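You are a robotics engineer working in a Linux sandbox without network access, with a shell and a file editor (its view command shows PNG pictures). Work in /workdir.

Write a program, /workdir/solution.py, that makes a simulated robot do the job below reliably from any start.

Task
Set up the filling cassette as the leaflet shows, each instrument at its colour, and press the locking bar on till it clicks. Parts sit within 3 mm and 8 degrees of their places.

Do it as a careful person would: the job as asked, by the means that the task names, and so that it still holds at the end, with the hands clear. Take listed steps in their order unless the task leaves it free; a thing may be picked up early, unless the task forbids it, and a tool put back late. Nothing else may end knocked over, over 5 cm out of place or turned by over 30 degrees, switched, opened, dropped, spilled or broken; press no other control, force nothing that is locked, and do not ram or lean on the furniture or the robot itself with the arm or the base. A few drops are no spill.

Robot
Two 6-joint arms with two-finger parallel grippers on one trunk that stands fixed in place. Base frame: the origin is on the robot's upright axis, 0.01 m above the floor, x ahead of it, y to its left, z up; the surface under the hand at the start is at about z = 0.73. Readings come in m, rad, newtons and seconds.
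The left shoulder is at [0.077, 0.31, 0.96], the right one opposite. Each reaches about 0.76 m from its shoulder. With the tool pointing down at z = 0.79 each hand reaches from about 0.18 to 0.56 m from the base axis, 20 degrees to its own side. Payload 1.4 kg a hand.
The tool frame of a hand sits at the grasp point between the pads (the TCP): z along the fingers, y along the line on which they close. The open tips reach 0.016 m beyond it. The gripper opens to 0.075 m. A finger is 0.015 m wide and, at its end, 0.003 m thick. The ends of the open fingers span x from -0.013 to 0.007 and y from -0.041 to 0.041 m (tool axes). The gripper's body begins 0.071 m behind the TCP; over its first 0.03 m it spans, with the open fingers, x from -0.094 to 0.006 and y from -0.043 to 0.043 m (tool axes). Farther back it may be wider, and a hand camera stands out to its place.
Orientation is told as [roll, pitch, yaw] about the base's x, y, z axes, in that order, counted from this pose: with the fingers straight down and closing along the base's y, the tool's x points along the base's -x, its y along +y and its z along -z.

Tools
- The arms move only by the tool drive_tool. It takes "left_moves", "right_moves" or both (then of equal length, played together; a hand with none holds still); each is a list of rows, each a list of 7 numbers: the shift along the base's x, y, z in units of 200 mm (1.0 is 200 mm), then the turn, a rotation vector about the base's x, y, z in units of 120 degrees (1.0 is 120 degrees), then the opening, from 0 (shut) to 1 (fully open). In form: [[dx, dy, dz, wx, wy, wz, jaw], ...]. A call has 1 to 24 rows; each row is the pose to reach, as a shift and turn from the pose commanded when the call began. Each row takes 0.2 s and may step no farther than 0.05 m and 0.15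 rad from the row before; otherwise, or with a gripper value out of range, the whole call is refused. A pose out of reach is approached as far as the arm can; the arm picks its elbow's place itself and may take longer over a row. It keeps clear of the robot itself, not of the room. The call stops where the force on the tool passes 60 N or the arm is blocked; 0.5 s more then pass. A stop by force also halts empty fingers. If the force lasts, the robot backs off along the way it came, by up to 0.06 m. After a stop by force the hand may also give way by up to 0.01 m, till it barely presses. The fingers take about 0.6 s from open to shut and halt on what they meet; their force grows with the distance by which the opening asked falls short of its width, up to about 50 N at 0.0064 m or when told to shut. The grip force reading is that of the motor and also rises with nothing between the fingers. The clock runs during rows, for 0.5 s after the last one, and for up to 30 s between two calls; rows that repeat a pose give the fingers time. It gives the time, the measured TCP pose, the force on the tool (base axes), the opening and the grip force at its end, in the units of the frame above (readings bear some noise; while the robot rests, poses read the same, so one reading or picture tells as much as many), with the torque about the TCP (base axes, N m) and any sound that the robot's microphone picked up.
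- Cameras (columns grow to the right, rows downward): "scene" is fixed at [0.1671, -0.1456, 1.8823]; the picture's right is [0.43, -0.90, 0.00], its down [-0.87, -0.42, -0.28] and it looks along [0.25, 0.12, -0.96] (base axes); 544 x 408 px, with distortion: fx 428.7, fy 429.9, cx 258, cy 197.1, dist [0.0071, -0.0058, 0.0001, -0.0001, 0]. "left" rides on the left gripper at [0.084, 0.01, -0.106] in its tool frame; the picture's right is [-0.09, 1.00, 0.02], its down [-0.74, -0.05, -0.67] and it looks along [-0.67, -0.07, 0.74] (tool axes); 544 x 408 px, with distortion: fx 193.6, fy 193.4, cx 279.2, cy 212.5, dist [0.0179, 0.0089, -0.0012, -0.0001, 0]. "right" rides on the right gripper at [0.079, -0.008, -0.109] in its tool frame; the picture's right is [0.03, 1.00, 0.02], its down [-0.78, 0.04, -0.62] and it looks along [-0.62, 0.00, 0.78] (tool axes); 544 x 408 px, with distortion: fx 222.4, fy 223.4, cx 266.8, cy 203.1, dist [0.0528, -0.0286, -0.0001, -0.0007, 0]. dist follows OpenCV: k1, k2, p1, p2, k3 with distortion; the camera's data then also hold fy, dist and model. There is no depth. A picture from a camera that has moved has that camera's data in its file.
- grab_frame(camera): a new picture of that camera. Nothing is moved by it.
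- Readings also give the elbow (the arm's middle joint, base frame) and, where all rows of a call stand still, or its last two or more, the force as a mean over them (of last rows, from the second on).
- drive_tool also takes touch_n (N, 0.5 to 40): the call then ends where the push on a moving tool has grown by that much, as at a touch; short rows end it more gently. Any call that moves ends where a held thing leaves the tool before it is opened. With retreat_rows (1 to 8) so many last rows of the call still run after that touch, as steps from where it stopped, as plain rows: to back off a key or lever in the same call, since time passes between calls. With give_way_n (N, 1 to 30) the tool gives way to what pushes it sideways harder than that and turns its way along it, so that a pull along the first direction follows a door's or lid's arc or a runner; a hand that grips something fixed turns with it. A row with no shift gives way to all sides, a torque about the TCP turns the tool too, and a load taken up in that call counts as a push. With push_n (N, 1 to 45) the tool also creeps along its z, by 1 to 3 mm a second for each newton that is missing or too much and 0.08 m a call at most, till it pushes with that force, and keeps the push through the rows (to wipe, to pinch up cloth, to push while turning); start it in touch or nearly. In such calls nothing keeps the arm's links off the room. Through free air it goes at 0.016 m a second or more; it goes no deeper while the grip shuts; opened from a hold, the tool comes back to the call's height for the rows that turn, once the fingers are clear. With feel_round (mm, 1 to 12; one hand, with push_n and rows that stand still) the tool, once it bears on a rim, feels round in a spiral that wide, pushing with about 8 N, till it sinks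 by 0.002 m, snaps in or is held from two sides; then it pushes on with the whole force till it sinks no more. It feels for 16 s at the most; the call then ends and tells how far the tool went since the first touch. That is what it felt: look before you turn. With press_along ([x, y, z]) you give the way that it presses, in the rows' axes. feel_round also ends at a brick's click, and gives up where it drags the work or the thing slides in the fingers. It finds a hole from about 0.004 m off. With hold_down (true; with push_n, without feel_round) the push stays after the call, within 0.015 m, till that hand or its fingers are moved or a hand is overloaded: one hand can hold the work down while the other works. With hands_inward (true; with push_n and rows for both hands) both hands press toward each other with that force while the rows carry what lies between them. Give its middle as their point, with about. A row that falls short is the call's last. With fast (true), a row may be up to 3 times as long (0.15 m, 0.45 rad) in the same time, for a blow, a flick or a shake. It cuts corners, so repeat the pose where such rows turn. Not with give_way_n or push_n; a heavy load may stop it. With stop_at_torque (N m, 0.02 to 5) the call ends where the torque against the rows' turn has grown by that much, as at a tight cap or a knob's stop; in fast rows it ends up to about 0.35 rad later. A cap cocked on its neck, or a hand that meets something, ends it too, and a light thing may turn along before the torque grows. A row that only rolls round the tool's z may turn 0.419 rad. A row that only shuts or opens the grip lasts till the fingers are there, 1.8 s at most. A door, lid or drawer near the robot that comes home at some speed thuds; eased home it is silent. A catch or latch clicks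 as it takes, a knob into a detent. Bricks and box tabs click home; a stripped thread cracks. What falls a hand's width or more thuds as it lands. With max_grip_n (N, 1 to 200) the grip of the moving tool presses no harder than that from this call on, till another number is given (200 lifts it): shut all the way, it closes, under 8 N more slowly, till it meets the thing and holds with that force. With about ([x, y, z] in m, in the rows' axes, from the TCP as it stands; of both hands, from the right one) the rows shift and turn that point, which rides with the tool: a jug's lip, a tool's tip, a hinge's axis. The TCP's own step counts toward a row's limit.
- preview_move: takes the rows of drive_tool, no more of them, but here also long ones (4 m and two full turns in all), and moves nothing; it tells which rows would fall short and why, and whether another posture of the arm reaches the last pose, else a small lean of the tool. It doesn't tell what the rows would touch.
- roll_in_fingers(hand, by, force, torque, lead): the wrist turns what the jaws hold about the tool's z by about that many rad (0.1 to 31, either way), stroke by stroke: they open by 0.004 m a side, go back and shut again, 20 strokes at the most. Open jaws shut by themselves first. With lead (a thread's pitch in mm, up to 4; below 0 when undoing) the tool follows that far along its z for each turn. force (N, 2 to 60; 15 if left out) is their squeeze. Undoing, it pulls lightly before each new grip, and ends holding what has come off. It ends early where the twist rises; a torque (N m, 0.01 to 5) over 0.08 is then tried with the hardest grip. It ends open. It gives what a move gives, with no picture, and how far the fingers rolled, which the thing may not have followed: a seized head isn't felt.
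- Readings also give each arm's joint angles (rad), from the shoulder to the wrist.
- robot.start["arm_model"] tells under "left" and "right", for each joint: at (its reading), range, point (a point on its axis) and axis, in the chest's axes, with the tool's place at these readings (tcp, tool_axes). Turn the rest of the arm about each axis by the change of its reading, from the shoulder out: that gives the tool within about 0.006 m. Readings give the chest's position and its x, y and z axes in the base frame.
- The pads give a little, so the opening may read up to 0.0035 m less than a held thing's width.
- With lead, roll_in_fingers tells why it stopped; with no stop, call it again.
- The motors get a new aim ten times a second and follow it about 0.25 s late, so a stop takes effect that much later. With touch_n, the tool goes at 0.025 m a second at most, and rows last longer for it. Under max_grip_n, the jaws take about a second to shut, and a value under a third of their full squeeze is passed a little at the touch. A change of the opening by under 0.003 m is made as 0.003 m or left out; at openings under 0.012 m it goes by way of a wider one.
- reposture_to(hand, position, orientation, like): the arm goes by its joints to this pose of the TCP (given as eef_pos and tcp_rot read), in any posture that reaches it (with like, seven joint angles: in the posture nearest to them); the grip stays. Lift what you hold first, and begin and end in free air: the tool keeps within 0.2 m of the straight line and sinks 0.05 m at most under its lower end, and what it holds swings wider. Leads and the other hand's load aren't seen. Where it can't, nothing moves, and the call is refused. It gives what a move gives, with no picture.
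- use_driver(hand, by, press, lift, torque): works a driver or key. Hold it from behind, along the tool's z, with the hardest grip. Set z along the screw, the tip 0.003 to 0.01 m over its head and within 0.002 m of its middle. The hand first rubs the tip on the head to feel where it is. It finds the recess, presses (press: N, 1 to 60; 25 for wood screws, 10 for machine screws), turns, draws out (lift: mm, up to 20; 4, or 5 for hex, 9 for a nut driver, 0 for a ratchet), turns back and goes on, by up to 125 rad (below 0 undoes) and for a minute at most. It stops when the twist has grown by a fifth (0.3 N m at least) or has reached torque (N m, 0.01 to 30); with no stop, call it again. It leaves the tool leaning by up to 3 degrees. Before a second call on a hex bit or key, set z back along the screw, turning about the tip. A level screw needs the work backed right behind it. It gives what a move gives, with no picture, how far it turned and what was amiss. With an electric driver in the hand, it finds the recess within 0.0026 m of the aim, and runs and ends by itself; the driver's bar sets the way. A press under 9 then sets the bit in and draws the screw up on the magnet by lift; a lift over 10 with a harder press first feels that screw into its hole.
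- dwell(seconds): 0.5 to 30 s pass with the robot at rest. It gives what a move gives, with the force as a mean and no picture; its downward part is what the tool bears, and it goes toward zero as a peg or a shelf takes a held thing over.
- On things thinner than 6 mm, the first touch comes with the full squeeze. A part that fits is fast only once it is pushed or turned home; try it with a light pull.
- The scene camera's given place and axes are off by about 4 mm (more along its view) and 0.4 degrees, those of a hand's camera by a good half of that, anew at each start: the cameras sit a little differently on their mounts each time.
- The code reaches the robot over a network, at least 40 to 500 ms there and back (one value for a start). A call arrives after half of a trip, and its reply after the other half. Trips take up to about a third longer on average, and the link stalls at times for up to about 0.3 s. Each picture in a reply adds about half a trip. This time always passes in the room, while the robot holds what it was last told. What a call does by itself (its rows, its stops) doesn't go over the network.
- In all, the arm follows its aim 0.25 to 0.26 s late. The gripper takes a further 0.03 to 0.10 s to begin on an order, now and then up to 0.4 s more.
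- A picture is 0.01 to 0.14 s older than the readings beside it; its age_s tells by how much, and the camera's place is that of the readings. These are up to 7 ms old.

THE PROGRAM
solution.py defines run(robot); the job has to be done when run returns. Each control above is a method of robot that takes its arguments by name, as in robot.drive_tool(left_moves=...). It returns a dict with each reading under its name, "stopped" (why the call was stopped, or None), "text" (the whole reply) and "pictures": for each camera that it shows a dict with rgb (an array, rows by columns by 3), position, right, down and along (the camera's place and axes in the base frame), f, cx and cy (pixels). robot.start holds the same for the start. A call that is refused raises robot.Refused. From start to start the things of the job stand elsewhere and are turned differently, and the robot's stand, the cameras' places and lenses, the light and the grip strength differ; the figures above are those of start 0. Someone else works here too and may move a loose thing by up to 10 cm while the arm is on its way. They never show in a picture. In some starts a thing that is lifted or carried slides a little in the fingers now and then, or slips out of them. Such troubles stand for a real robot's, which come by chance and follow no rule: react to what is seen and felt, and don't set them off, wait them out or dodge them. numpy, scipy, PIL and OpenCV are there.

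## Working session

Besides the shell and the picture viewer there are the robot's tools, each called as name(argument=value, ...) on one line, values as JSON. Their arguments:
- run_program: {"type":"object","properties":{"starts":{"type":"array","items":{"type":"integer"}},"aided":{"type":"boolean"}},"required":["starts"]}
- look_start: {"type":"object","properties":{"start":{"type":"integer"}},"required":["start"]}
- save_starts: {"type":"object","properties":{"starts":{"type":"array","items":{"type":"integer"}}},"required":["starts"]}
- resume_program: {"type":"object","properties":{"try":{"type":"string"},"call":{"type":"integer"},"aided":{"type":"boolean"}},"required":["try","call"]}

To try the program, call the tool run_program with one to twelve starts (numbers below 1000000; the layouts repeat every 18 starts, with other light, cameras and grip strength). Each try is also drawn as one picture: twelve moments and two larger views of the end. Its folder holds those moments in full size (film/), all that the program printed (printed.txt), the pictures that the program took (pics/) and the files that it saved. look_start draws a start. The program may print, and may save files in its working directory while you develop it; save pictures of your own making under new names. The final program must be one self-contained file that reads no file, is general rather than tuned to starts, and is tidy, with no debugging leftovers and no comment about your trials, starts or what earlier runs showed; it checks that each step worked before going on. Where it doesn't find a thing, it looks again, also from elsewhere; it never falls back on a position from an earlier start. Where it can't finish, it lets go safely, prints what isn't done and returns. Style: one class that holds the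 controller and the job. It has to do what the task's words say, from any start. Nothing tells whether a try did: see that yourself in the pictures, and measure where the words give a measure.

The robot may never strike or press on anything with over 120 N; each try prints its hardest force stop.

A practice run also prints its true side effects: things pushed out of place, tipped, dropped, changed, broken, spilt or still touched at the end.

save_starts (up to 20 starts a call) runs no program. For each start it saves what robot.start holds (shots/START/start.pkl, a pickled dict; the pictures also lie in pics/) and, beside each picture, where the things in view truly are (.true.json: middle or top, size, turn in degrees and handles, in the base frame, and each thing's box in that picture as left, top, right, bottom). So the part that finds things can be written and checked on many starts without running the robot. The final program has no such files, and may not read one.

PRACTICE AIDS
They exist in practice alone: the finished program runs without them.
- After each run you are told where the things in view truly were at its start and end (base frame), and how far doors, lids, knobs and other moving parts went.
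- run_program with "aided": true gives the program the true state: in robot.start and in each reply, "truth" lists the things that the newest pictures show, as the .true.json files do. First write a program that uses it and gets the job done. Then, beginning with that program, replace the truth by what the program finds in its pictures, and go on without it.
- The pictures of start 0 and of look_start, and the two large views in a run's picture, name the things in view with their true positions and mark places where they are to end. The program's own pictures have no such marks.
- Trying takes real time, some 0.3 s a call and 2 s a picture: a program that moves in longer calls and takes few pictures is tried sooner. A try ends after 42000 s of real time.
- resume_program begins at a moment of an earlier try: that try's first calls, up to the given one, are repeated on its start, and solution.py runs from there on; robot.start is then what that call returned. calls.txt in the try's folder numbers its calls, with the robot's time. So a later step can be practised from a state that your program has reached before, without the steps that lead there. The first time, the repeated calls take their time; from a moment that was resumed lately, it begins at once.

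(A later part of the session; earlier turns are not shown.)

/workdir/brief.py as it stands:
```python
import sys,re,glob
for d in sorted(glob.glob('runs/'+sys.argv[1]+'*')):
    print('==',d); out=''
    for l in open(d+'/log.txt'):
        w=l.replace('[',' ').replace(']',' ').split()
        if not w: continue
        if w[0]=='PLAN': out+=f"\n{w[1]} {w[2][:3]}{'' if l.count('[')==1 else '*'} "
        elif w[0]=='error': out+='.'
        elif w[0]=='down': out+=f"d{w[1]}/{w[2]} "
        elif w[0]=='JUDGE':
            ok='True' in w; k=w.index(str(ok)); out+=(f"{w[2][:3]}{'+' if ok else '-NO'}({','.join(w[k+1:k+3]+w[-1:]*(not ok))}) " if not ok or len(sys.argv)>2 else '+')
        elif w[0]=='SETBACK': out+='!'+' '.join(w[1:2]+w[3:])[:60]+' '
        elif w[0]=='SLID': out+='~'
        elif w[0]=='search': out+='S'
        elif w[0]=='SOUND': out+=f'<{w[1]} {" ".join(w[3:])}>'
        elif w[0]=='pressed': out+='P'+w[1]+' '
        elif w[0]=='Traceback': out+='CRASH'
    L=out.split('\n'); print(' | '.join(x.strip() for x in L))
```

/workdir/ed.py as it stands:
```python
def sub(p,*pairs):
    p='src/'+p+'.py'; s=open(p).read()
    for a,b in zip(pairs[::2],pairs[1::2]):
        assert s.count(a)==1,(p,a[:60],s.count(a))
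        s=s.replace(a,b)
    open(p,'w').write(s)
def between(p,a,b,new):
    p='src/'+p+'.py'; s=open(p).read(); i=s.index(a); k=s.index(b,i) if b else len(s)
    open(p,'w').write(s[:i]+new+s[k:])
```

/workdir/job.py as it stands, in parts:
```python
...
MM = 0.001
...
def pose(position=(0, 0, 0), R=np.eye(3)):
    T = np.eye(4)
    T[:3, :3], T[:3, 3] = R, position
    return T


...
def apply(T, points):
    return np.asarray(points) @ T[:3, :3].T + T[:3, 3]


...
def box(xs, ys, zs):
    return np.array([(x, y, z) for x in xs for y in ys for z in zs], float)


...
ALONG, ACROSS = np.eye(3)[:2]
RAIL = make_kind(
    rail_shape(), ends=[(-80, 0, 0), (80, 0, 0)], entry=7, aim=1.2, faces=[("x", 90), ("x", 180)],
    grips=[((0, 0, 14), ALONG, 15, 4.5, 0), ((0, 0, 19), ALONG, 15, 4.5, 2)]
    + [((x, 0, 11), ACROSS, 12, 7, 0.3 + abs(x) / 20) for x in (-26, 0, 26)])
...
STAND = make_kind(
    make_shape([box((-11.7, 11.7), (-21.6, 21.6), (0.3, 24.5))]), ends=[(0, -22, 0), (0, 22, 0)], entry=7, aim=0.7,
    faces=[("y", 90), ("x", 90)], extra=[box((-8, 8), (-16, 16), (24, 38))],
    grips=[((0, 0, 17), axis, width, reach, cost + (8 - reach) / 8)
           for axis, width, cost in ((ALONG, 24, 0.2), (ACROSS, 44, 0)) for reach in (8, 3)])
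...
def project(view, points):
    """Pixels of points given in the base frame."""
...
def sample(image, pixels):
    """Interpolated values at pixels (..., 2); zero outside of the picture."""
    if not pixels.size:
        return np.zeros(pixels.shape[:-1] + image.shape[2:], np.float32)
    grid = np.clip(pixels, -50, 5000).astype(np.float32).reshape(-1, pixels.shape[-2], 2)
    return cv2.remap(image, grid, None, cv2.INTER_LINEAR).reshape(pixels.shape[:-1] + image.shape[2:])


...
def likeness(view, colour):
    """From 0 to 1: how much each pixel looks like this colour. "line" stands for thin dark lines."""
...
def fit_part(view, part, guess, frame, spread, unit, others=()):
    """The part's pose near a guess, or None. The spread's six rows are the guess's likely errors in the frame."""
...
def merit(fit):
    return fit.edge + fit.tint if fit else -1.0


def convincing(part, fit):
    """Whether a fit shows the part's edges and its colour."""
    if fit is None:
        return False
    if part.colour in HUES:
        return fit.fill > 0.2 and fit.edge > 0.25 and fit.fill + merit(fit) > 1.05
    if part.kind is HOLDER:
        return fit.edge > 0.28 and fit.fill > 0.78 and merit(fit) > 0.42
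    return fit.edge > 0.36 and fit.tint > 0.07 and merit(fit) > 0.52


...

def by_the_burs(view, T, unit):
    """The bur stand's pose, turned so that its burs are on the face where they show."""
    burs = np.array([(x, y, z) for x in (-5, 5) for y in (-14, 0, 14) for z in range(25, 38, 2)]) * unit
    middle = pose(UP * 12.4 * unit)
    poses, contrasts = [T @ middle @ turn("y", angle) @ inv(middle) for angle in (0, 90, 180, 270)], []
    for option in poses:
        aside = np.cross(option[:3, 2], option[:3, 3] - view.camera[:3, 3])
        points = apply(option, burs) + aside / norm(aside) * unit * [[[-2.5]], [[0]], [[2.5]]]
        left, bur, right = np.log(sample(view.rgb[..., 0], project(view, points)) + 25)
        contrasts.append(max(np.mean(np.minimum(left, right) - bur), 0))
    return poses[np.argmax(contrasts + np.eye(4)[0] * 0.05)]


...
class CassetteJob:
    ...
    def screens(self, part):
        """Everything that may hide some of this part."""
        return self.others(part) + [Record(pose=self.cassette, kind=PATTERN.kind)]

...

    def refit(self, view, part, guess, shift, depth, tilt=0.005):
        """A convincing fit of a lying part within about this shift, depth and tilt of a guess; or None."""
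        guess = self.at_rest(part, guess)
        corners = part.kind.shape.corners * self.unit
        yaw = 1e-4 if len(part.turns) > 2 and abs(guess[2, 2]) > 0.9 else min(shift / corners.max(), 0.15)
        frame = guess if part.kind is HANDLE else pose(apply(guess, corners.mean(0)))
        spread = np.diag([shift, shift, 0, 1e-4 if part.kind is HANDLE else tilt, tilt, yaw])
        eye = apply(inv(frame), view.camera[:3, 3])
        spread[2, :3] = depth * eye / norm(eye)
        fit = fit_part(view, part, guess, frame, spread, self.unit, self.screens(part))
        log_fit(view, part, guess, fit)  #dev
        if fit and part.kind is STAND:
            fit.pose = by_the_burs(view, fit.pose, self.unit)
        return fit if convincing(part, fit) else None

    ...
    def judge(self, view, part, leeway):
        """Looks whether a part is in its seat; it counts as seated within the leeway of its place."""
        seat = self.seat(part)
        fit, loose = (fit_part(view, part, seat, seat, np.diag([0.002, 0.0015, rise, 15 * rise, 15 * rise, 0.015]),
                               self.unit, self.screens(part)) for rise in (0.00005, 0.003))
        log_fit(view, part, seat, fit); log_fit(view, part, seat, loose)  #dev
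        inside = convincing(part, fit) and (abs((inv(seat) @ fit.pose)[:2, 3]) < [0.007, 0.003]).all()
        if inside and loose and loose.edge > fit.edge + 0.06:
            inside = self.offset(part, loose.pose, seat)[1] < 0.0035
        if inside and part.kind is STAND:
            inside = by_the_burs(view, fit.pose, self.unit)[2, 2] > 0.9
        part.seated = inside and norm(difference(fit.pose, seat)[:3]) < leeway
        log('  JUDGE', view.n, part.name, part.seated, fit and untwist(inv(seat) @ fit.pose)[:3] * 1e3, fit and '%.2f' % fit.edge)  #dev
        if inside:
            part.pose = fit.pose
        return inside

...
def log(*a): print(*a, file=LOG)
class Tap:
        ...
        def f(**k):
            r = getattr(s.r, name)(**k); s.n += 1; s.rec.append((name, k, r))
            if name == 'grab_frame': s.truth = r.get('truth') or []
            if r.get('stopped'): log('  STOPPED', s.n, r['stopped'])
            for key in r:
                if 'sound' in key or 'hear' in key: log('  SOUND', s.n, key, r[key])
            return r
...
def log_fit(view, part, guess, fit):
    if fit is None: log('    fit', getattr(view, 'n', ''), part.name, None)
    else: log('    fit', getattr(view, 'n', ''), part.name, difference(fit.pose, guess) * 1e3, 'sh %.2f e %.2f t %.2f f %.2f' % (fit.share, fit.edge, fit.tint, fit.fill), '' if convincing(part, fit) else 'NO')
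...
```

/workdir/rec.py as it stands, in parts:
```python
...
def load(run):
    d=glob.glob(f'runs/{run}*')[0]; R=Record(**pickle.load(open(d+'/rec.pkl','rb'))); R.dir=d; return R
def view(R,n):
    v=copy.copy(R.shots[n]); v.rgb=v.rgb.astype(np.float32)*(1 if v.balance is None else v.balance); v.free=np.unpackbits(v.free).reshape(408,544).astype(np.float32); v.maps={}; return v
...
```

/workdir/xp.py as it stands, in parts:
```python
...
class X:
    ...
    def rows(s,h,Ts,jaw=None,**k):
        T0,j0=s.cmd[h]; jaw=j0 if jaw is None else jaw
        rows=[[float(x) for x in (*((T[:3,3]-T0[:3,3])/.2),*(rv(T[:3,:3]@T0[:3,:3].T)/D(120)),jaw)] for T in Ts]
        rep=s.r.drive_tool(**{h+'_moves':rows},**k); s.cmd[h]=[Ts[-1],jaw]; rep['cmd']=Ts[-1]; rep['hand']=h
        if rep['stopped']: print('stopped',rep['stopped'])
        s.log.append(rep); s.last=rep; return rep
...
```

```bash
cd /workdir && rm -rf src_v4 && cp -r src src_v4 && python3 brief.py 013 | cut -c1-1900
```

```text
== runs/013_start10
SSS | 41 rai ...d0.2/0.8 +!63 grip brings the rail to its place S | 65 rai ......d1.2/0.8 + | 98 red* ...d1.0/2.0 | 119 red ..~...d0.6/0.6 + | 153 ora* ...d0.3/1.7 | 173 ora ~....d1.1/2.0 .ora-NO(-1.9,-0.1,0.66) | 201 ora ora-NO(-2.,-0.1,0.58) ...+ | 221 yel ...d0.3/0.4 + | 242 gre ...d0.8/0.4 + | 266 blu ...d0.4/1.5 + | 291 pur ...d0.4/0.6 + | 314 whi .....d0.7/2.2 + | 348 bla ~.~...d1.7/1.5 ..bla-NO(-6.3,0.7,0.75) | 381 bla bla-NO(-6.4,0.8,0.76) ...+ | 399 pel ...d1.7/0.5 + | 425 lin ...d0.7/0.8 + | 452 bur ...d1.1/1.0 +++++++++++pel-NO(-0.,-0.2,0.82) ++ | 481 pel pel-NO(0.2,-0.4,0.71) ....d0.3/1.6 +++++++++++pel-NO(0.1,0.,0.83) ++ | 521 pel pel-NO(0.3,-0.2,0.71) .....d2.3/6.4 ...d0.4/0.6 +++++++++++pel-NO(-0.2,0.1,0.85) ++ | 571 pel pel-NO(-0.,-0.1,0.70) .....d2.0/6.6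 ..d2.8/6.3 ...d0.7/0.6 + | 623 loc ...d0.8/2.0 P8 <644 snap>P18 +
== runs/013_start11
SSSS | 43 rai ...d0.7/0.6 + | 66 rai .....d1.7/4.5 ...d1.4/4.6 .......d3.4/3.9 + | 135 red ~.!148 red instrument has turned too far in the fingers S | 156 red .......d3.2/15.0 .......d5.0/15.9 .......d3.4/15.0 .......d3.6/15.2 .......d3.2/15.4 .......d7.3/16.2 !379 red instrument does not go in S | 387 red .......d3.4/14.6 .......d2.2/14.2 .......d2.6/15.1 .....~..d8.2/22.3 ~.!546 red instrument has turned too far in the fingers S | 554 red .......d2.3/14.5 .......d3.7/14.7 ....~.!671 red instrument has turned too far in the fingers S | 679 red .......d3.9/14.2 .......d2.9/14.2 .....~..d4.6/22.7 .!792 red instrument has turned too far in the fingers S | 800 red .......d2.9/13.6 .......d3.7/13.9 ....~...d3.0/14.3 .......d4.2/13.9 .......d2.6/14.3 ....d6.6/15.2 !980 red instrument does not go in S | 988 red .......d4.7/17.5 .......d4.7/17.7 .......d4.7/17.9 .......d7.1/16.8 .......d2.0/13.1 ....d8.1/15.0 !1203 red instrument does not go in
== runs/013_start12
SSS | 42 rai ......d0.4/1.5 + | 73 rai ...d1.0/0.6 + | 94 red* ...d1.0/0.1 | 114 red ....d0.7/1.2 + | 141 ora .~....d1.3/2.7 .....+ | 182 yel ...d0.5/0.8 + | 206 gre ...d1.0/1.3 ...+ | 238 blu ...d1.5/0.4 ....+ | 267 pur ....d0.9/0.6 + | 294 whi ....d0.8/2.7 .+ | 323 bla ....d1.5/2.6 ....bla-NO(3.6,1.,0.79) | 359 bla bla-NO(3.7,0.9,0.75) ...bla-NO(-2.3,0.8,0.82) | 378 bla bla-NO(-2.2,1.,0.36) ....+ | 404 pel .....d1.3/0.2 pel-NO(-0.4,-0.1,0.67) | 439 pel pel-NO(-0.1,-0.2,0.74) ....d0.8/0.1 pel-NO(-1.3,-0.3,0.66) | 472 pel pel-NO(-1.3,-0.5,0.73) .....d1.0/0.3 pel-NO(-0.8,0.5,0.66) | 507 pel pel-NO(-0.5,0.3,0.72) ...d0.4/5.6 ~.~.....d7.7/7.5 .......d6.7/7.5 ....d7.9/7.4 .......d0.7/6.8 ....d6.9/7.2 !648 pellet holder does not go in SSS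 | 656 pel* | 658 pel* !662 pellet holder is not where it was SSS!666 grip brings the pellet holder to its place SSS | 668 pel pel-NO(0.,0.,0.71) ....d1.0/2.8 pel-NO(-0.5,0.,0.66) !698 pellet holder is not where it was SSSSSSSSSSSSSSSS | 732 pel !734 pellet holder is not where it was SSS | 736 pel pel-NO(-0.4,0.,0.71) ......d2.0/0.4 pel-NO(-0.3,0.2,0.69) | 777 pel pel-NO(-0.1,-0.2,0.73) .~....d3.0/4.2 ~.......d5.3/7.4 ...d4.7/7.3 ...d5.0/7.4 ....~..~.d9.8/5.3 .~.~~....d4.5/6.5 !919 pellet holder does not go in SSS | 927 pel pel-NO(-1.1,-0.2,0.73) ~.~...d1.3/6.4 ......d1.5/6.6 ....d1.1/6.6 ~.~....d6.2/6.9 ....d2.3/0.7 pel-NO(-0.3,0.1,0.68) !1038 pellet holder is not where it was
== runs/013_start13
SSSSSSSSS | 54 rai ...d0.7/1.6 + | 79 rai ...d1.2/0.8 + | 102 red ....d0.9/1.3 .....red-NO(2.3,0.3,0.50) | 139 red red-NO(2.4,0.1,0.46) .....+ | 164 ora ...d1.1/0.7 .....ora-NO(2.2,0.6,0.62) | 198 ora ora-NO(2.2,0.7,0.60) ...+ | 217 yel | 219 yel .....d1.3/1.2 .....yel-NO(2.2,0.9,0.73) | 256 yel yel-NO(2.2,0.9,0.72) ..yel-NO(1.9,0.7,0.69) | 274 yel yel-NO(2.,0.6,0.74) .....yel-NO(1.9,-0.2,0.68) | 297 yel yel-NO(2.,-0.3,0.74) ...+ | 316 gre | 319 gre ....d1.7/1.5 .....+ | 357 blu ...d1.3/1.1 ....+ | 390 pur ...d1.5/0.4 .+ | 413 whi* !424 in row 10 (left hand): the held thing left the tool; the SSS | 431 whi* !433 white instrument is not where it was SSS | 439 whi* | 441 whi ...d1.2/0.9 .....whi-NO(3.3,0.8,0.82) | 478 whi whi-NO(3.3,0.8,0.80) .....whi-NO(2.1,0.3,0.84) | 501 whi whi-NO(2.,0.3,0.77) ....+ | 524 bla* ...d1.7/0.9 | 545 bla ....d1.3/0.6 ...+ | 579 pel ...~.d2.7/6.3 ....d1.1/0.5 + | 622 lin ....d1.5/1.4 + | 654 bur ~.~...d1.9/0.9 ++++++++++++++ | 689 loc ....d0.5/1.4 P8 P18 <714 snap>P30 +
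== runs/013_start14
SSSS | 43 rai ...d0.7/0.4 + | 67 rai ....d0.7/0.6 + | 92 red ...d0.4/2.0 red-NO(1.9,0.6,0.71) | 114 red red-NO(1.7,0.8,0.43) ..red-NO(1.8,0.5,0.52) | 133 red red-NO(1.4,0.5,0.43) .red-NO(2.3,0.8,0.49) | 148 red red-NO(2.1,0.8,0.44) ....+ | 169 ora ...d0.8/1.4 ..+ | 197 yel ....d0.3/1.5 + | 227 gre ...d0.7/1.9 gre-NO(-1.4,0.6,0.39) | 252 gre gre-NO(-1.2,0.7,0.38) .+ | 267 blu ...d1.0/0.8 ..+ | 298 pur !315 fingers did not get round the purple instrument S | 321 pur ...d0.4/1.4 + | 347 whi ...d0.2/0.5 + | 371 bla ....d2.8/1.0 ....+ | 408 pel .......d0.8/0.5 + | 454 lin ....d0.8/1.4 + | 487 bur ...d0.6/0.4 ++++++++++++++ | 518 loc ...d0.5/1.8 P8 P18 P30 <541 snap>P45 +
== runs/013_start15
SSS | 42 rai ....d0.9/0.8 + | 71 rai .~~.....d2.7/6.7 ....d3.6/6.6 .....d3.7/7.1 .....d3.8/5.8 ...d4.7/8.1 ....d2.7/7.8 !168 rail does not go in S | 176 rai ...d1.2/1.1 + | 198 red ...d2.3/2.4 .....red-NO(3.7,-0.1,0.60) | 233 red red-NO(3.8,-0.,0.63) .....red-NO(-1.5,0.9,0.63) | 258 red red-NO(-1.7,0.8,0.54) ..+ | 278 ora | 280 ora ....d1.5/1.9 ....ora-NO(2.,-1.1,0.74) | 316 ora ora-NO(1.8,-1.,0.69) ..ora-NO(1.8,-1.,0.73) | 334 ora ora-NO(1.8,-0.9,0.69) .....ora-NO(2.,-0.7,0.73) | 358 ora ora-NO(1.9,-0.6,0.72) ...ora-NO(1.8,-0.8,0.75) | 378 ora ora-NO(1.8,-0.8,0.68) ..+ | 395 yel ....d1.2/2.7 .+ | 425 gre ...d0.8/1.8 + | 449 blu ...d0.2/0.9 + | 473 pur ...d1.6/0.6 .....pur-NO(1.7,1.1,0.40) | 505 pur pur-NO(1.8,1.6,0.38) ..+ | 521 whi ......d1.1/4.7 .....whi-NO(2.1,-0.7,0.80) | 564 whi whi-NO(2.1,-0.7,0.78) ...whi-NO(1.7,-1.1,0.83) | 583 whi whi-NO(1.8,-1.,0.79) .whi-NO(1.7,-1.,0.84) | 597 whi whi-NO(1.7,-1.,0.77) ...whi-NO(1.8,-1.,0.85) | 616 whi whi-NO(1.9,-1.,0.80) ..+ | 635 bla* .......d0.9/1.3 | 663 bla .~...d0.6/4.6 ..bla-NO(-8.1,-0.,0.83) | 698 bla ...d0.6/0.6 + |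 720 pel ...d1.2/0.6 + | 743 lin .....d0.2/0.3 + | 778 bur ...d0.8/0.9 ++++++++++++++ | 810 loc ....d0.3/1.5 P8 P18 P30 <837 snap>P45 +
== runs/013_start16
SSSSSSSS | 52 rai ....d1.5/0.9 + | 80 rai ...d1.4/0.8 + | 101 red ...d1.4/1.4 ..+ | 128 ora ...d1.2/1.2 ...+ | 159 yel ...d0.8/1.9 .yel-NO(1.5,0.,0.69) | 183 yel yel-NO(1.5,0.2,0.73) .+ | 200 gre ....d0.3/1.5 + | 230 blu .....d0.6/1.6 + | 261 pur ...d0.8/0.9 + | 284 whi ...d1.5/0.2 .....+ | 319 bla ....d1.1/0.5 ~...bla-NO(2.,-1.1,0.78) | 355 bla bla-NO(2.,-1.2,0.59) .+ | 373 pel ...~.d2.4/5.5 .....d0.4/0.0 + | 425 lin ..~...d1.4/0.2 + | 460 bur ...d0.5/1.0 ++++++++++++++ | 491 loc .....d0.4/1.6 P8 P18 <524 snap>P30 +
== runs/013_start17
SSSS | 44 rai ...d0.8/1.0 + | 64 rai ...d0.7/1.3 + | 84 red ....d0.6/1.2 + | 107 ora ....d1.7/1.4 .....ora-NO(1.5,-0.1,0.58) | 146 ora ora-NO(1.4,-0.1,0.55) .....+ | 172 yel ....d0.7/1.7 yel-NO(1.4,-1.1,0.59) | 198 yel yel-NO(1.5,-1.2,0.60) .....+ | 222 gre ...d1.6/2.0 ...+ | 254 blu ...d0.9/0.3 + | 278 pur ...d0.9/0.2 ...+ | 307 whi ...d1.5/0.5 + | 327 bla ...d1.4/1.3 .bla-NO(-1.9,-0.1,0.62) | 353 bla bla-NO(-2.,-0.1,0.63) ...+ | 373 pel !385 in row 12 (right hand): the held thing left the tool; th SSS | 392 pel | 394 pel !396 pellet holder is not where it was S | 398 pel* ...d0.3/0.1 | 416 pel ....d5.7/2.0 + | 445 lin ...d0.7/9.0 .......d4.0/9.1 ....d4.4/9.2 ...d5.8/9.2 ....d2.7/2.2 + | 541 bur ...d0.8/0.6 ++++++++++++++ | 570 loc .....d0.4/2.5 <601 snap>P8 +
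== runs/013_start18
SSSSSSSSS | 54 rai ...d1.6/0.4 + | 76 rai ...d0.6/1.8 + | 101 red* ...d1.8/0.6 | 130 red ...d1.4/1.4 ...+ | 161 ora* ...d1.2/1.8 | 182 ora ...d1.3/1.4 ...ora-NO(-1.6,-1.2,0.71) | 211 ora ora-NO(-1.6,-1.1,0.67) .....ora-NO(-1.8,-1.1,0.69) | 236 ora ora-NO(-1.8,-1.1,0.68) ..+ | 254 yel | 256 yel .....d1.5/3.1 .+ | 295 gre | 298 gre* ...d2.4/1.5 | 317 gre ...d1.7/0.7 .+ | 342 blu ...d2.5/0.6 .....blu-NO(-2.8,-0.5,0.46) | 378 blu blu-NO(-2.8,-0.4,0.46) ....+ | 399 pur ...d0.4/0.5 + | 423 whi ...d0.8/1.5 ..whi-NO(-2.9,-0.,0.81) | 454 whi whi-NO(-2.9,-0.1,0.83) .....whi-NO(-1.9,0.1,0.82) | 479 whi whi-NO(-2.,0.1,0.80) .+ | 495 bla ....d0.7/2.1 .+ | 524 pel .......d0.8/0.4 + | 575 lin ......d5.1/6.5 .......d4.0/6.6 ......d1.4/1.1 + | 690 bur ....d0.1/1.8 +++++++++++pel-NO(0.3,-0.2,0.77) ++ | 729 pel pel-NO(-0.1,-0.5,0.80) .....d0.7/0.7 +++++++++++pel-NO(0.3,0.2,0.79) ++ | 779 pel pel-NO(-0.2,-0.2,0.78) .....d0.3/3.4 ++++++++++++++ | 820 loc ...d0.6/2.8 <841 snap>P8 +
== runs/013_start23
SSSSSSSS | 52 rai ...d1.3/2.1 + | 77 rai ...d1.1/0.7 + | 98 red ...d3.4/1.2 .....red-NO(1.9,0.5,0.69) | 129 red red-NO(1.8,0.4,0.58) .red-NO(1.6,0.6,0.71) | 146 red red-NO(1.6,0.6,0.55) .red-NO(1.7,0.6,0.68) | 163 red red-NO(1.5,0.5,0.58) .+ | 180 ora ...d0.6/1.9 + | 203 yel | 205 yel ...d1.0/1.3 .+ | 229 gre ...d1.1/1.5 ..+ | 257 blu ....d1.1/2.0 ..blu-NO(1.3,0.9,0.51) | 284 blu blu-NO(1.5,0.5,0.41) .+ | 302 pur ...d2.5/1.7 .....+ | 335 whi ....d0.9/1.5 + | 363 bla .....d0.5/0.8 + | 394 pel ....d0.4/0.1 + | 427 lin .....d0.8/1.4 + | 466 bur ..~.d0.5/2.1 ++++++++++++++ | 497 loc* ...d3.4/0.8 | 516 loc ......~.d2.7/11.5 .....d0.8/2.0 P8 P18 P30 <587 snap>P45 +
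```

```bash
cd /workdir && awk '/^PLAN 66/,/^PLAN 135/' runs/013_start11/log.txt | grep -v cassette | cut -c1-130 | sed 's/  */ /g' | (head -24; echo ...; tail -9); grep -n "found.*rail" runs/013_start11/log.txt; cat show.py; K=1.3 python3 show.py 013_start11:68,70,76,79,131,135:1
```

```text
PLAN 66 rail right yaw 1 pitch 5 roll -0 > yaw 86 pitch 5 roll 0 cost 0.1 [-0. -0. 16.7] 
 fit 68 rail [-0.1 0.6 -0.2 -5. -3. 1. ] sh 1.00 e 0.48 t 0.37 f 0.57 
 fit 68 rail [-0.1 0.6 -0.3 -4.9 -3. 1.2] sh 1.00 e 0.48 t 0.37 f 0.57 
 fit 68 rail [ 0.1 0.5 -0.4 -10.5 -15.9 -1.9] sh 1.00 e 0.49 t 0.39 f 0.58 
 fit 70 rail [ 0.3 -0.7 0.4 -5.2 -2.3 -1.1] sh 0.92 e 0.46 t 0.35 f 0.58 
 fit 70 rail [ 0.3 -0.7 0.3 -5.3 -2.3 -1.1] sh 0.92 e 0.46 t 0.35 f 0.58 
 fit 70 rail [ 0.5 -0.7 0.1 -9.7 -16.6 -3.8] sh 0.93 e 0.46 t 0.37 f 0.59 
 at grasp [ 0.7 -0.4 0.2 -2.3 -3.1 -0.1]
 gap -1.5 24.1
 fit 77 rail [ 3.2 0.2 -5.3 2.2 31.8 1.6] sh 0.89 e 0.41 t 0.41 f 0.59 
 fit 77 rail [ 0. -0. -0. 0.2 0.1 0. ] sh 0.89 e 0.41 t 0.41 f 0.59 
 fit 81 rail [-0.1 -0. 0.2 10.9 2.9 2.3] sh 0.89 e 0.46 t 0.37 f 0.60 
 fit 81 rail [-0.3 -0.4 0.7 15.6 7.4 5.8] sh 0.89 e 0.47 t 0.36 f 0.59 
 fit 81 rail [-0.3 -0.4 0.7 14.7 7.2 5.4] sh 0.89 e 0.47 t 0.36 f 0.59 
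 error 81 [ 0.6 3.6 24.5 -8.9 -4.6 -5.1]
 fit 88 rail [ 0.5 -0.4 0.5 -1.8 -37.5 9.2] sh 0.89 e 0.43 t 0.32 f 0.62 
 fit 88 rail [ -0.5 -2.1 2.8 -1.3 -19.3 21.3] sh 0.89 e 0.43 t 0.31 f 0.60 
 fit 88 rail [ -0.8 -2.5 3.2 5.3 -19.9 24.2] sh 0.90 e 0.45 t 0.33 f 0.59 
 error 88 [-4.3 1.1 9.8 12. 51.2 4.5]
 fit 95 rail [ 0.2 1.3 0.1 9.3 -3.8 3.5] sh 0.89 e 0.27 t 0.08 f 0.55 NO
 fit 95 rail [ 0.3 -0.4 4. -46.6 -22. 7.1] sh 0.87 e 0.28 t 0.12 f 0.57 NO
 fit 95 rail [ -1.1 -3.4 6.7 -217.4 14.8 5.5] sh 0.88 e 0.28 t 0.11 f 0.53 NO
 error 95 [ 2.6 -1.2 8.3 -5.8 -46.6 -3.3]
 fit 101 rail [-0.2 -0.3 -0. -2.6 0.2 10.8] sh 0.89 e 0.26 t 0.08 f 0.53 NO
...
 fit 130 rail [ 0.1 0.6 4.6 -10.3 -8.1 6.6] sh 0.87 e 0.28 t 0.11 f 0.56 NO
 fit 130 rail [ -0.1 -1.2 4.4 -154.4 0.3 4.2] sh 0.88 e 0.31 t 0.12 f 0.55 NO
 error 130 [-2.7 1.6 3.9 8.2 -0.3 -4.8]
 down 3.4 3.9 [-7.0, -3.1, 7.1]
 clear [ 0.1 -1.1 -3.2 -1.2 0.4 -2. ]
 fit 135 rail [ 1.8 -1.5 -0. -0. 0.1 -9.8] sh 0.72 e 0.40 t 0.37 f 0.44 
 fit 135 rail [ 0.9 -1.1 3.3 23.3 -1.2 -11. ] sh 0.72 e 0.46 t 0.38 f 0.44 
 JUDGE 135 rail True [-1.9 1.4 0. ] 0.40
PLAN 135 red instrument left yaw 12 pitch 45 roll 22 > yaw -94 pitch 45 roll 22 cost 13.1 [-12.5 -1.9 4.6] 
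22:  found 36 rail [ 458.6 -450.6  741.7] [-0. -0.  1.]
43:  found 36 rail [ 402.7 -403.9  741.3] [-0. -0.  1.]
# show.py  run:n:partindex ...   crops around the believed pose after picture n
from rec import *
cache={}; ims=[]
K=float(os.environ.get('K',3)); W=int(os.environ.get('W',45)); H=int(os.environ.get('H',W))
for a in sys.argv[1:]:
    r,ns,i=a.split(':'); R=cache.get(r) or load(r); cache[r]=R; i=int(i)
    for n in ns.split(','):
        n=min(R.shots,key=lambda m:abs(m-int(n))); j,v=state(R,n); nxt=R.shots[min([m for m in R.shots if m>n] or [n])]; p=j.parts[i]
        T=v.tool@nxt.held[1] if nxt.held and nxt.held[0]==i else nxt.parts[i][0]; c=(0,255,0)
        if T is None or (v.held and not nxt.held): T=p.pose; c=(0,0,255)
        e=outline(v,p.kind.shape,T,R.unit,j.screens(p)); x,y=project(v,apply(T,p.kind.shape.corners.mean(0)*R.unit)).astype(int)
        x=np.clip(x,W,544-W); y=np.clip(y,H,408-H); ims.append(pic(v,[(e.pixels,c)],K,(x-W,y-H,x+W,y+H)))
sheet(ims,max(1,int(1400/(2*W*K))))
```

View /workdir/v/a.png

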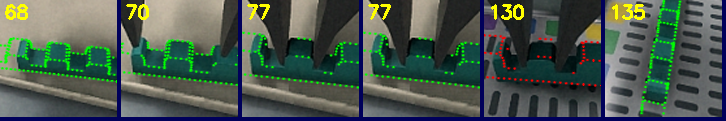

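```bash
cd /workdir && sed -n 23,43p runs/013_start11/log.txt | cut -c1-110 | sed 's/  */ /g' | head -8; K=1.2 W=272 H=140 python3 show.py 013_start11:36,68:1
```

```text
 fit 36 rail [ 1.4 -1. 2. -3.1 -1.4 23. ] sh 1.00 e 0.77 t 0.58 f 0.86 
 fit 36 rail [ -3.4 -7.2 2.1 -0.7 -0.8 -36.3] sh 0.40 e 0.76 t 0.65 f 0.93 
 fit 36 rail [ -0.5 7.8 1.6 -5.1 -0.5 -36.2] sh 0.72 e 0.42 t 0.30 f 0.51 
 fit 36 rail [ 3.8 8.2 0.8 0.3 -0.8 -78.9] sh 0.64 e 0.42 t 0.34 f 0.56 
 fit 36 rail [-4.7 -3.6 6.1 1. 0.1 24.8] sh 0.82 e 0.51 t 0.22 f 0.66 
 fit 36 rail [ -5.9 11.7 5.3 0.8 0.6 -132. ] sh 0.87 e 0.38 t 0.15 f 0.47 NO
 fit 36 rail [ 1.4 7.4 -4.9 -0.2 0.1 -46.4] sh 0.70 e 0.15 t 0.04 f 0.40 NO
 fit 36 rail [ -1.7 -8.8 -3.1 -1.1 -0.4 -45.1] sh 0.69 e 0.16 t 0.08 f 0.43 NO
```

View /workdir/v/a.png

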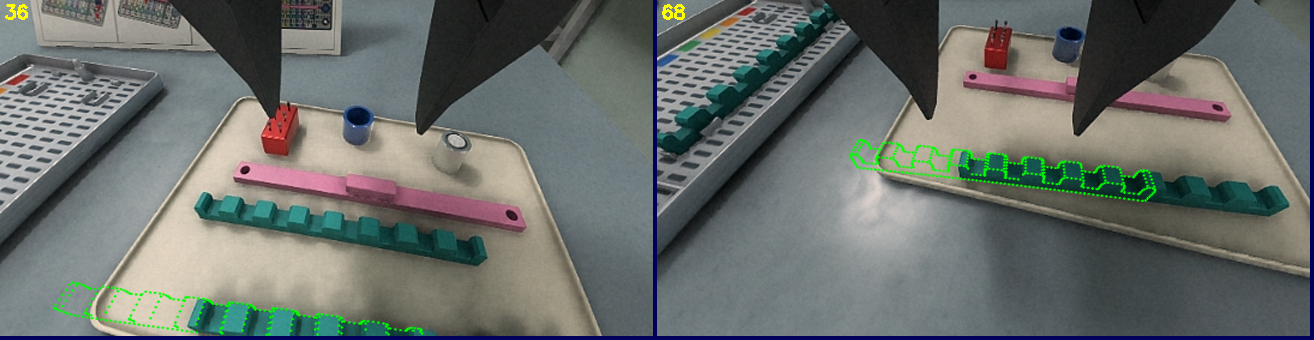

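```bash
cd /workdir && for s in 10 12 18; do grep -B2 "JUDGE.*pellet holder False" runs/013_start$s/log.txt | grep -v "^--" | sed 's/  */ /g; s/pellet holder//; s/0\././g' | paste - - - | cut -c1-190 | sed 's/JUDGE.*//' | head -7; done; K=2.5 W=40 python3 show.py 013_start10:481,521:10 013_start12:439,441,472,507:10 013_start18:729:10
```

```text
 fit 481  [ .1 .2 -. -. -. -.1] sh .71 e .82 t .12 f .72 NO	 fit 481  [ .4 . -.2 -6.6 -4.4 -.1] sh .70 e .83 t .14 f .73 NO	 
 fit 484  [ . .5 -. . . -.1] sh .85 e .71 t .17 f .80 	 fit 484  [ .3 .1 -.7 -2.8 -.4 -.1] sh .84 e .72 t .17 f .80 	 
 fit 521  [-.1 . -. -. -. -. ] sh .73 e .83 t .13 f .72 NO	 fit 521  [ .5 . -.5 -7.7 -5.2 -.1] sh .72 e .85 t .15 f .74 NO	 
 fit 524  [-.2 .3 -. . -. -.1] sh .85 e .71 t .18 f .80 	 fit 524  [ .1 -. -.5 -3.8 -.7 -.2] sh .84 e .72 t .18 f .81 	 
 fit 571  [ .1 -.2 . -. . . ] sh .71 e .85 t .10 f .69 NO	 fit 571  [ .2 -. -.2 .6 2.2 . ] sh .69 e .87 t .11 f .70 NO	 
 fit 574  [ . .1 -. -. -. -.2] sh .85 e .70 t .14 f .79 	 fit 574  [ .3 -.3 -.4 -6. -2.8 -.3] sh .84 e .70 t .15 f .79 	 
 fit 439  [-.4 -.2 . . . -. ] sh .84 e .67 t .11 f .76 NO	 fit 439  [ .2 .1 -1.5 -8.7 3.3 -. ] sh .82 e .67 t .08 f .75 NO	 
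 fit 441  [-.1 -.3 -. -. -. -.2] sh .84 e .74 t .23 f .84 	 fit 441  [ .9 .3 -.5 3.3 -9.2 .1] sh .82 e .76 t .25 f .85 	 
 fit 472  [-1.2 -.6 . . . . ] sh .84 e .66 t .08 f .73 NO	 fit 472  [ -.3 -.3 -2.2 -13.2 4.7 -. ] sh .82 e .66 t .06 f .74 NO	 
 fit 474  [-1.1 -.7 . . -. -.2] sh .84 e .73 t .27 f .89 	 fit 474  [-. -. -.7 7.2 -6.9 . ] sh .81 e .73 t .28 f .89 	 
 fit 507  [-.9 .3 . . . -.1] sh .84 e .66 t .10 f .76 NO	 fit 507  [ -.3 .6 -1.7 -1.4 33.2 -.2] sh .82 e .65 t .06 f .74 NO	 
 fit 509  [-.6 .2 . . -. -.3] sh .84 e .72 t .23 f .85 	 fit 509  [ .3 .6 -.5 2. -6.9 -. ] sh .82 e .74 t .25 f .86 	 
 fit 670  [-. . -. . -. -.4] sh .84 e .71 t .26 f .88 	 fit 670  [ .9 .4 -.5 3.2 -8.6 -.1] sh .82 e .74 t .28 f .89 	 
 fit 729  [ .2 .3 . -. -. .2] sh .85 e .77 t .16 f .77 NO	 fit 729  [ .4 .2 -.1 -3.2 -5. .2] sh .85 e .78 t .17 f .78 	 
 fit 731  [ .5 -.1 -. . -. -.5] sh .84 e .80 t .20 f .80 	 fit 731  [ .6 .7 -.4 11.4 -.3 -.5] sh .83 e .81 t .23 f .81 	 
 fit 779  [-.3 .3 . . -. -. ] sh .85 e .79 t .13 f .74 NO	 fit 779  [ .2 .6 -.4 6.9 -3.2 .1] sh .83 e .81 t .16 f .76 NO	 
 fit 781  [ .2 -.2 -. . -. -.5] sh .84 e .78 t .24 f .83 	 fit 781  [ .6 .6 -.4 1.3 -8.6 -.6] sh .83 e .79 t .25 f .84 	 
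```

View /workdir/v/a.png

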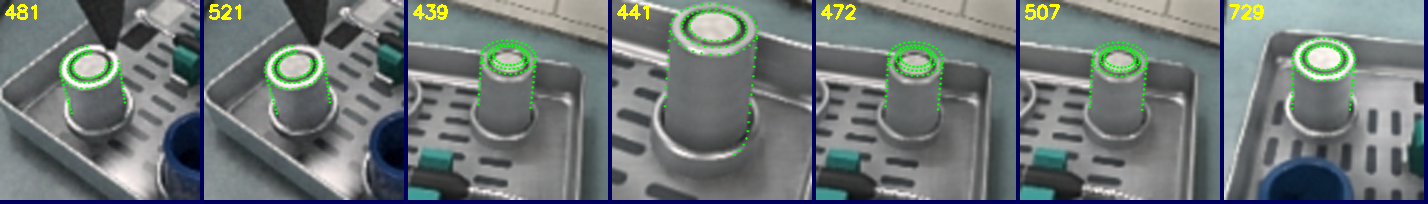

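```bash
cd /workdir && python3 - <<'E'
from ed import *
sub('2b_parts','return fit.edge > 0.28 and fit.fill > 0.78 and merit(fit) > 0.42','return fit.edge > 0.28 and fit.fill + 0.4 * fit.edge > 0.9 and merit(fit) > 0.42')
between('2b_parts','def by_the_burs','def by_the_burs','''def by_the_ends(view, T, unit):
    """A rail's pose, shifted by whole teeth so that its colour shows from end to end."""
    flanks = np.array([box((x + 4, x + 22), (0,), (15,)) for x in range(-234, 209, 26)])
    pixels = project(view, apply(T, flanks * unit))
    shows = sample(likeness(view, "teal") * view.free, pixels).max(1) - 0.3 * sample(view.free, pixels).min(1)
    shifts = np.arange(-5, 6)
    return T @ pose(ALONG * 26 * unit * shifts[np.argmax(np.convolve(shows, np.ones(8), "valid") - 0.1 * abs(shifts))])


''')
sub('3b_job','''    def refit(self''','''    def fit(self, view, part, guess, frame, spread):
        """A fit of a lying part, with what its outline leaves open settled by other signs; or None."""
        fit = fit_part(view, part, guess, frame, spread, self.unit, self.screens(part))
        if fit and part.kind is STAND:
            fit.pose = by_the_burs(view, fit.pose, self.unit)
        if fit and part.kind is RAIL:
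            shift = by_the_ends(view, fit.pose, self.unit) @ inv(fit.pose)
            if norm(shift[:3, 3]) > MM:
                other = fit_part(view, part, shift @ fit.pose, shift @ frame, spread, self.unit, self.screens(part))
                fit = max(fit, other, key=merit)
        log_fit(view, part, guess, fit)  #dev
        return fit

    def refit(self''','''        fit = fit_part(view, part, guess, frame, spread, self.unit, self.screens(part))
        log_fit(view, part, guess, fit)  #dev
        if fit and part.kind is STAND:
            fit.pose = by_the_burs(view, fit.pose, self.unit)
        return fit if''','''        fit = self.fit(view, part, guess, frame, spread)
        return fit if''','''        fit, loose = (fit_part(view, part, seat, seat, np.diag([0.002, 0.0015, rise, 15 * rise, 15 * rise, 0.015]),
                               self.unit, self.screens(part)) for rise in (0.00005, 0.003))
        log_fit(view, part, seat, fit); log_fit(view, part, seat, loose)  #dev
        inside = convincing(part, fit) and (abs((inv(seat) @ fit.pose)[:2, 3]) < [0.007, 0.003]).all()
''','''        spreads = [np.diag([0.002, 0.0015, rise, 15 * rise, 15 * rise, 0.015]) for rise in (0.00005, 0.003)]
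        fit, loose = (self.fit(view, part, seat, seat, spread) for spread in spreads)
        inside = convincing(part, fit) and (abs((inv(seat) @ fit.pose)[:3, 3]) < [0.007, 0.003, 0.003]).all()
''','''        if inside and part.kind is STAND:
            inside = by_the_burs(view, fit.pose, self.unit)[2, 2] > 0.9
''','')
E
cat > seg.sh <<'E'
#!/bin/bash
# seg.sh run from to [pattern]
awk -v a=$2 -v b=$3 '{n=($1=="fit"||$1=="error"||$1=="PLAN"||$1=="JUDGE")?$2:n} n>=a&&n<=b' runs/$1/log.txt | grep -E "${4:-.}" | sed 's/  */ /g; s/ 0\./ ./g; s/-0\./-./g; s/\[ /[/; s/ instrument//; s/pellet //; s/liner //' | cut -c1-130
E
chmod +x seg.sh; ./seg.sh 013_start18 575 660 "PLAN|error|down|grasp|gap|SLID"; ./seg.sh 013_start15 71 135 "PLAN|error|down|grasp|gap|SLID"
```

```text
PLAN 575 cup right yaw -15 pitch 20 roll -0 > yaw 82 pitch 20 roll 0 cost .5 [-. . 19.3] 
 at grasp [.7 -.7 -.1 2.6 -.1 1.2]
 gap -.9 24.6
 error 590 [-1.2 .9 24.3 -5.7 -20.3 -.1]
 error 597 [-1.2 .4 8.5 .1 11.3 -. ]
 error 604 [1.2 -.6 12.3 -4.8 -12.2 -. ]
 error 609 [.9 -.8 10.5 1. 11.6 -. ]
 error 614 [.4 -.1 10.4 -2. -.7 -. ]
 error 616 [2.5 -4.5 6.5 -17.4 -12.8 -.1]
 down 5.1 6.5 [3.1, 1.3, 9.0]
 error 618 [.9 -1.3 10.8 -1.5 -6.7 -. ]
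 error 625 [-1.8 2.4 7.2 10.2 17.6 -.1]
 error 632 [3. -2.2 13.3 -16.7 -13.6 -.1]
 error 639 [. .6 7.8 -.3 4.2 . ]
 error 646 [.9 -.4 12.1 -8.7 -5.8 -. ]
 error 653 [-.4 .3 9.2 3.6 10. -. ]
 error 655 [1.8 -3.6 6.6 -9.6 -. -. ]
 down 4.0 6.6 [-1.3, -.8, 5.3]
 error 657 [.6 -.9 11.3 -3.2 -1.5 -. ]
PLAN 71 rail right yaw -4 pitch 5 roll -0 > yaw -8 pitch 5 roll 0 cost .1 [. -. 16.9] 
 at grasp [.4 -.2 1.1 -3.1 -6.1 1.2]
 gap -1.1 25.4
 error 82 [2.5 .1 23.3 -4.8 5. -1. ]
 SLID 89
 SLID 89
 error 89 [-.3 -.9 10.9 -13.4 30.7 21.1]
 error 95 [.3 .4 10.1 -1.6 32.1 4.7]
 error 100 [.3 1.2 11. 9.5 3.6 8.8]
 error 104 [. -.8 10.3 4.4 -13.3 5.3]
 error 106 [.4 -1.2 3.3 -12.2 -42.2 -18. ]
 down 2.7 6.7 [3.2, 1.3, 8.6]
 error 108 [-1.7 -3.1 10. -39.9 -14.4 .7]
 error 112 [1. 1.9 10.1 -8.2 14. -7.6]
 error 114 [.3 .4 9.9 -4. 17.7 -5.4]
 error 116 [-1.3 1.7 3.7 47.6 -37.7 -20.6]
 down 3.6 6.6 [-1.0, -.4, 7.3]
 error 118 [-2.8 1.1 10.7 8.2 6.8 -3.6]
 error 123 [-1.7 -1.1 11.8 13.4 -3.4 -11.1]
 error 126 [-.3 -.1 8.3 .2 -9.5 20.9]
 error 131 [.3 1.8 9.4 -23.9 15.1 -11.2]
 error 133 [-.3 3.2 6.3 31.1 -9.9 7.2]
 down 3.7 7.1 [-4.1, -2.3, 5.9]
 error 135 [-.8 3.6 9.6 -9.8 18.6 -6.4]
```

```bash
cd /workdir && cat > cr.py <<'E'
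# cr.py run from to : commanded steps and the read pose's change
from rec import *
R=load(sys.argv[1]); a,b=map(int,sys.argv[2:4]); C=None
for i,(name,k,r) in enumerate(R.calls,1):
    if name!='drive_tool' or not a<=i<=b: continue
    h='left' if 'left_moves' in k else 'right'; row=np.array(k[h+'_moves'][-1]); p=np.r_[r[h+'_eef_pos'],r[h+'_tcp_rot']]*1e3; q=np.array(r[h+'_joint angles'])[[0,1,3,4,5,6]]*1e3
    if C is None: C=np.zeros(3); p0=p; q0=q; print(q)
    else: C+=row[:3]*200
    print(i,len(k[h+'_moves']),'c',*np.round(C,1),'r',*np.round(p-p0,1)[:3],'q',*np.round(q-q0).astype(int),'f',*np.round(r[h+'_contact_force']).astype(int))
E
python3 cr.py 013_start18 589 640
```

```text
[ 565.  815. 1450.  616. 1319. -806.]
589 7 c 0.0 0.0 0.0 r 0.0 0.0 0.0 q 0 0 0 0 0 0 f 1 -1 1
591 4 c 0.9 2.3 -13.8 r -0.7 2.6 -13.2 q 9 38 -12 -14 11 -2 f -2 -2 2
592 1 c 1.9 2.1 -14.2 r 0.4 3.0 -14.6 q 13 45 -22 -9 20 -2 f -4 -4 0
593 1 c 2.2 1.7 -13.6 r 1.9 2.7 -14.8 q 9 49 -26 -10 18 1 f -3 -2 0
594 1 c 1.5 1.5 -12.9 r 0.7 1.7 -15.5 q 9 47 -21 -10 18 1 f 3 3 -1
595 1 c 1.6 1.9 -11.8 r 0.5 2.2 -15.3 q 11 47 -21 -10 20 1 f 4 2 -1
596 1 c 1.8 2.0 -10.8 r 0.3 2.1 -14.2 q 11 40 -12 -17 20 5 f 5 3 -1
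598 1 c 2.1 2.9 -9.7 r 1.7 3.6 -12.8 q 11 40 -19 -17 20 10 f 0 1 0
599 1 c 1.4 3.0 -9.4 r 1.7 3.6 -12.8 q 11 40 -19 -17 20 10 f 1 1 -2
600 1 c 0.8 3.0 -9.0 r 0.8 3.0 -12.6 q 7 37 -12 -21 11 10 f -1 0 -2
601 1 c 0.8 3.4 -8.9 r 0.5 2.7 -12.0 q 7 33 -8 -21 11 7 f 5 2 -2
602 1 c 1.0 4.0 -9.2 r 0.7 2.9 -12.0 q 7 33 -8 -21 11 7 f 0 1 -2
603 1 c 1.0 4.4 -9.4 r 1.1 4.1 -11.3 q 9 33 -12 -21 11 7 f -2 -1 -1
605 1 c 0.9 4.1 -10.5 r 0.5 4.6 -11.5 q 13 35 -12 -21 11 7 f -3 -2 -1
606 1 c 1.1 3.5 -11.5 r 0.8 5.5 -11.3 q 16 37 -17 -17 21 7 f -4 -4 1
607 1 c 1.1 1.7 -13.2 r 1.9 4.0 -13.1 q 13 45 -28 -10 21 7 f -5 -3 0
608 1 c 0.5 1.5 -13.2 r 1.0 3.8 -13.1 q 13 45 -28 -7 21 7 f -4 -1 0
610 1 c 0.1 1.0 -13.2 r 0.4 3.0 -14.5 q 11 45 -21 -10 20 7 f 1 0 0
611 1 c 0.2 1.0 -12.4 r -1.3 1.3 -15.4 q 11 42 -10 -16 20 7 f 5 3 -2
612 1 c 2.0 2.7 -10.3 r 1.2 2.1 -12.7 q 6 35 -8 -23 9 0 f 4 4 -1
613 1 c 1.5 3.2 -10.6 r 0.6 3.2 -12.6 q 7 35 -8 -23 9 0 f 1 0 -1
615 3 c 1.7 3.3 -22.4 r 3.5 5.8 -18.3 q 9 47 -3 -54 7 1 f 3 1 9
617 4 c 1.7 3.3 -9.2 r 1.5 4.2 -11.8 q 9 37 -12 -23 7 0 f 1 1 -2
619 1 c 1.2 3.0 -9.6 r -0.3 4.2 -11.6 q 13 31 -5 -24 13 1 f 4 3 -2
620 1 c 1.9 2.8 -10.2 r 0.7 3.4 -11.8 q 9 31 -5 -24 13 0 f -1 -1 0
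621 1 c 2.0 3.1 -10.6 r 0.7 3.4 -11.8 q 9 31 -5 -24 13 0 f -2 -1 -1
622 1 c 2.0 3.4 -11.0 r 0.0 4.5 -11.8 q 13 31 -7 -24 13 1 f -3 -2 -1
623 1 c 2.5 2.9 -11.5 r 3.1 5.7 -11.4 q 11 45 -31 -10 13 0 f -6 -4 1
624 1 c 0.2 1.1 -12.5 r -1.5 3.1 -15.4 q 14 40 -5 -23 20 5 f 7 3 -2
626 2 c 2.2 2.8 -9.8 r 1.0 3.9 -12.2 q 11 31 -3 -31 14 5 f -1 0 -2
627 1 c 1.9 3.4 -10.1 r 1.1 3.9 -12.2 q 11 31 -3 -31 14 5 f -1 -1 -1
628 1 c 1.6 4.0 -10.4 r 1.1 3.8 -12.1 q 9 26 9 -45 11 5 f 4 2 -2
629 1 c 1.3 4.7 -10.7 r 0.2 3.9 -13.1 q 11 26 14 -49 11 5 f 4 3 -2
630 1 c 1.5 5.3 -10.4 r 1.6 5.4 -10.4 q 11 28 -1 -37 9 3 f -4 -2 0
631 1 c 0.8 5.0 -11.8 r 1.7 5.7 -10.5 q 11 28 -1 -37 9 3 f 0 0 1
633 2 c -0.3 2.7 -14.9 r 0.3 4.7 -14.9 q 11 45 -17 -19 9 3 f -3 -1 0
634 1 c -0.2 1.9 -14.1 r 0.3 3.8 -14.8 q 9 44 -17 -17 9 1 f -1 -1 1
635 1 c -0.1 1.6 -13.4 r -0.6 3.0 -14.5 q 13 44 -17 -10 16 -2 f 2 1 -2
636 1 c 0.6 1.9 -12.8 r -0.1 2.5 -14.4 q 11 44 -19 -10 16 -2 f -2 -1 -1
637 1 c 1.0 2.4 -12.4 r -0.3 2.2 -15.4 q 11 42 -8 -21 16 -2 f 4 3 -2
638 1 c 1.5 3.2 -11.3 r 0.0 3.2 -14.9 q 11 42 -10 -21 16 -2 f -1 0 -2
640 1 c 2.1 3.3 -9.5 r 0.2 3.6 -12.2 q 13 38 -17 -12 16 -2 f -1 0 -2
```

```bash
cd /workdir && cat > e21.py <<'E'
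# sideways deviation of short descents, by what came before
from rec import *
for d in sorted(glob.glob('runs/013*')):
    R=load(d[5:]); last={}; A={}
    for i,(name,k,r) in enumerate(R.calls,1):
        if name!='drive_tool': continue
        h='left' if 'left_moves' in k else 'right'; rows=np.array(k[h+'_moves']); c=rows[-1,:3]*200; p=np.array(r[h+'_eef_pos'])*1e3; f=np.array(r[h+'_contact_force'])
        kind='still' if norm(c)<.01 else 'small' if norm(c)<4 else 'move' if len(rows)>2 and np.allclose(rows[-1],rows[-2]) else 'down' if c[2]<-6 else 'other'
        if h in last and f[2]<5: A.setdefault((last[h][0],kind),[]).append(np.r_[p-last[h][1]-c,c])
        last[h]=(kind,p)
    print(d[-2:],*['%s>%s n%d xy %.1f p90 %.1f z %.1f+-%.1f |'%(*k,len(a),np.sqrt(np.mean(np.square(a)[:,:2].sum(1))),np.percentile(norm(np.array(a)[:,:2],axis=1),90),np.mean(a,0)[2],np.std(a,0)[2]) for k,a in sorted(A.items()) if k in (('move','down'),('small','down'),('small','small'),('down','small'))])
E
python3 e21.py
```

```text
10 down>small n19 xy 0.8 p90 1.4 z -0.7+-0.7 | move>down n14 xy 0.7 p90 1.0 z -0.3+-1.4 | small>down n29 xy 0.9 p90 1.4 z 1.1+-1.2 | small>small n80 xy 1.0 p90 1.6 z -0.1+-1.1 |
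11 down>small n6 xy 2.1 p90 3.2 z 0.8+-1.3 | move>down n11 xy 3.7 p90 3.8 z 4.1+-3.4 | small>down n8 xy 0.7 p90 0.9 z 1.2+-1.8 | small>small n417 xy 0.9 p90 1.3 z 0.1+-0.5 |
12 down>small n30 xy 0.7 p90 1.1 z -1.0+-1.2 | move>down n21 xy 1.5 p90 1.8 z -0.2+-2.0 | small>down n36 xy 2.0 p90 3.9 z 2.1+-2.6 | small>small n267 xy 1.1 p90 1.8 z 0.0+-1.4 |
13 down>small n33 xy 0.7 p90 1.0 z -0.6+-0.6 | move>down n19 xy 1.0 p90 1.3 z 0.1+-1.3 | small>down n28 xy 0.8 p90 1.3 z 1.6+-1.4 | small>small n99 xy 0.9 p90 1.4 z -0.2+-0.8 |
14 down>small n27 xy 1.0 p90 1.7 z -0.8+-1.2 | move>down n13 xy 1.2 p90 1.8 z -0.3+-1.2 | small>down n30 xy 1.0 p90 1.5 z 1.5+-1.2 | small>small n70 xy 1.3 p90 1.9 z -0.2+-1.2 |
15 down>small n30 xy 0.9 p90 1.3 z -0.7+-0.8 | move>down n19 xy 1.8 p90 2.4 z 0.4+-1.0 | small>down n29 xy 1.2 p90 1.8 z 1.5+-1.7 | small>small n119 xy 1.1 p90 1.6 z -0.1+-0.7 |
16 down>small n28 xy 0.9 p90 1.2 z -0.7+-1.1 | move>down n13 xy 1.5 p90 2.4 z -1.1+-1.0 | small>down n23 xy 1.1 p90 1.6 z 0.9+-1.6 | small>small n77 xy 1.1 p90 1.8 z -0.2+-0.9 |
17 down>small n22 xy 0.8 p90 1.4 z -0.6+-0.7 | move>down n15 xy 0.8 p90 1.2 z -0.2+-0.7 | small>down n23 xy 1.0 p90 1.1 z 1.6+-0.9 | small>small n92 xy 0.8 p90 1.3 z -0.1+-1.0 |
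18 down>small n40 xy 1.0 p90 1.2 z -0.4+-0.9 | move>down n21 xy 1.4 p90 1.7 z -0.3+-1.0 | small>down n32 xy 1.1 p90 1.8 z 1.4+-1.4 | small>small n179 xy 1.3 p90 2.2 z -0.1+-1.2 |
23 down>small n30 xy 0.7 p90 1.1 z -0.8+-0.7 | move>down n12 xy 1.2 p90 2.1 z -0.2+-0.9 | small>down n26 xy 1.2 p90 1.8 z 1.6+-1.3 | small>small n89 xy 0.9 p90 1.3 z -0.1+-0.6 |
```

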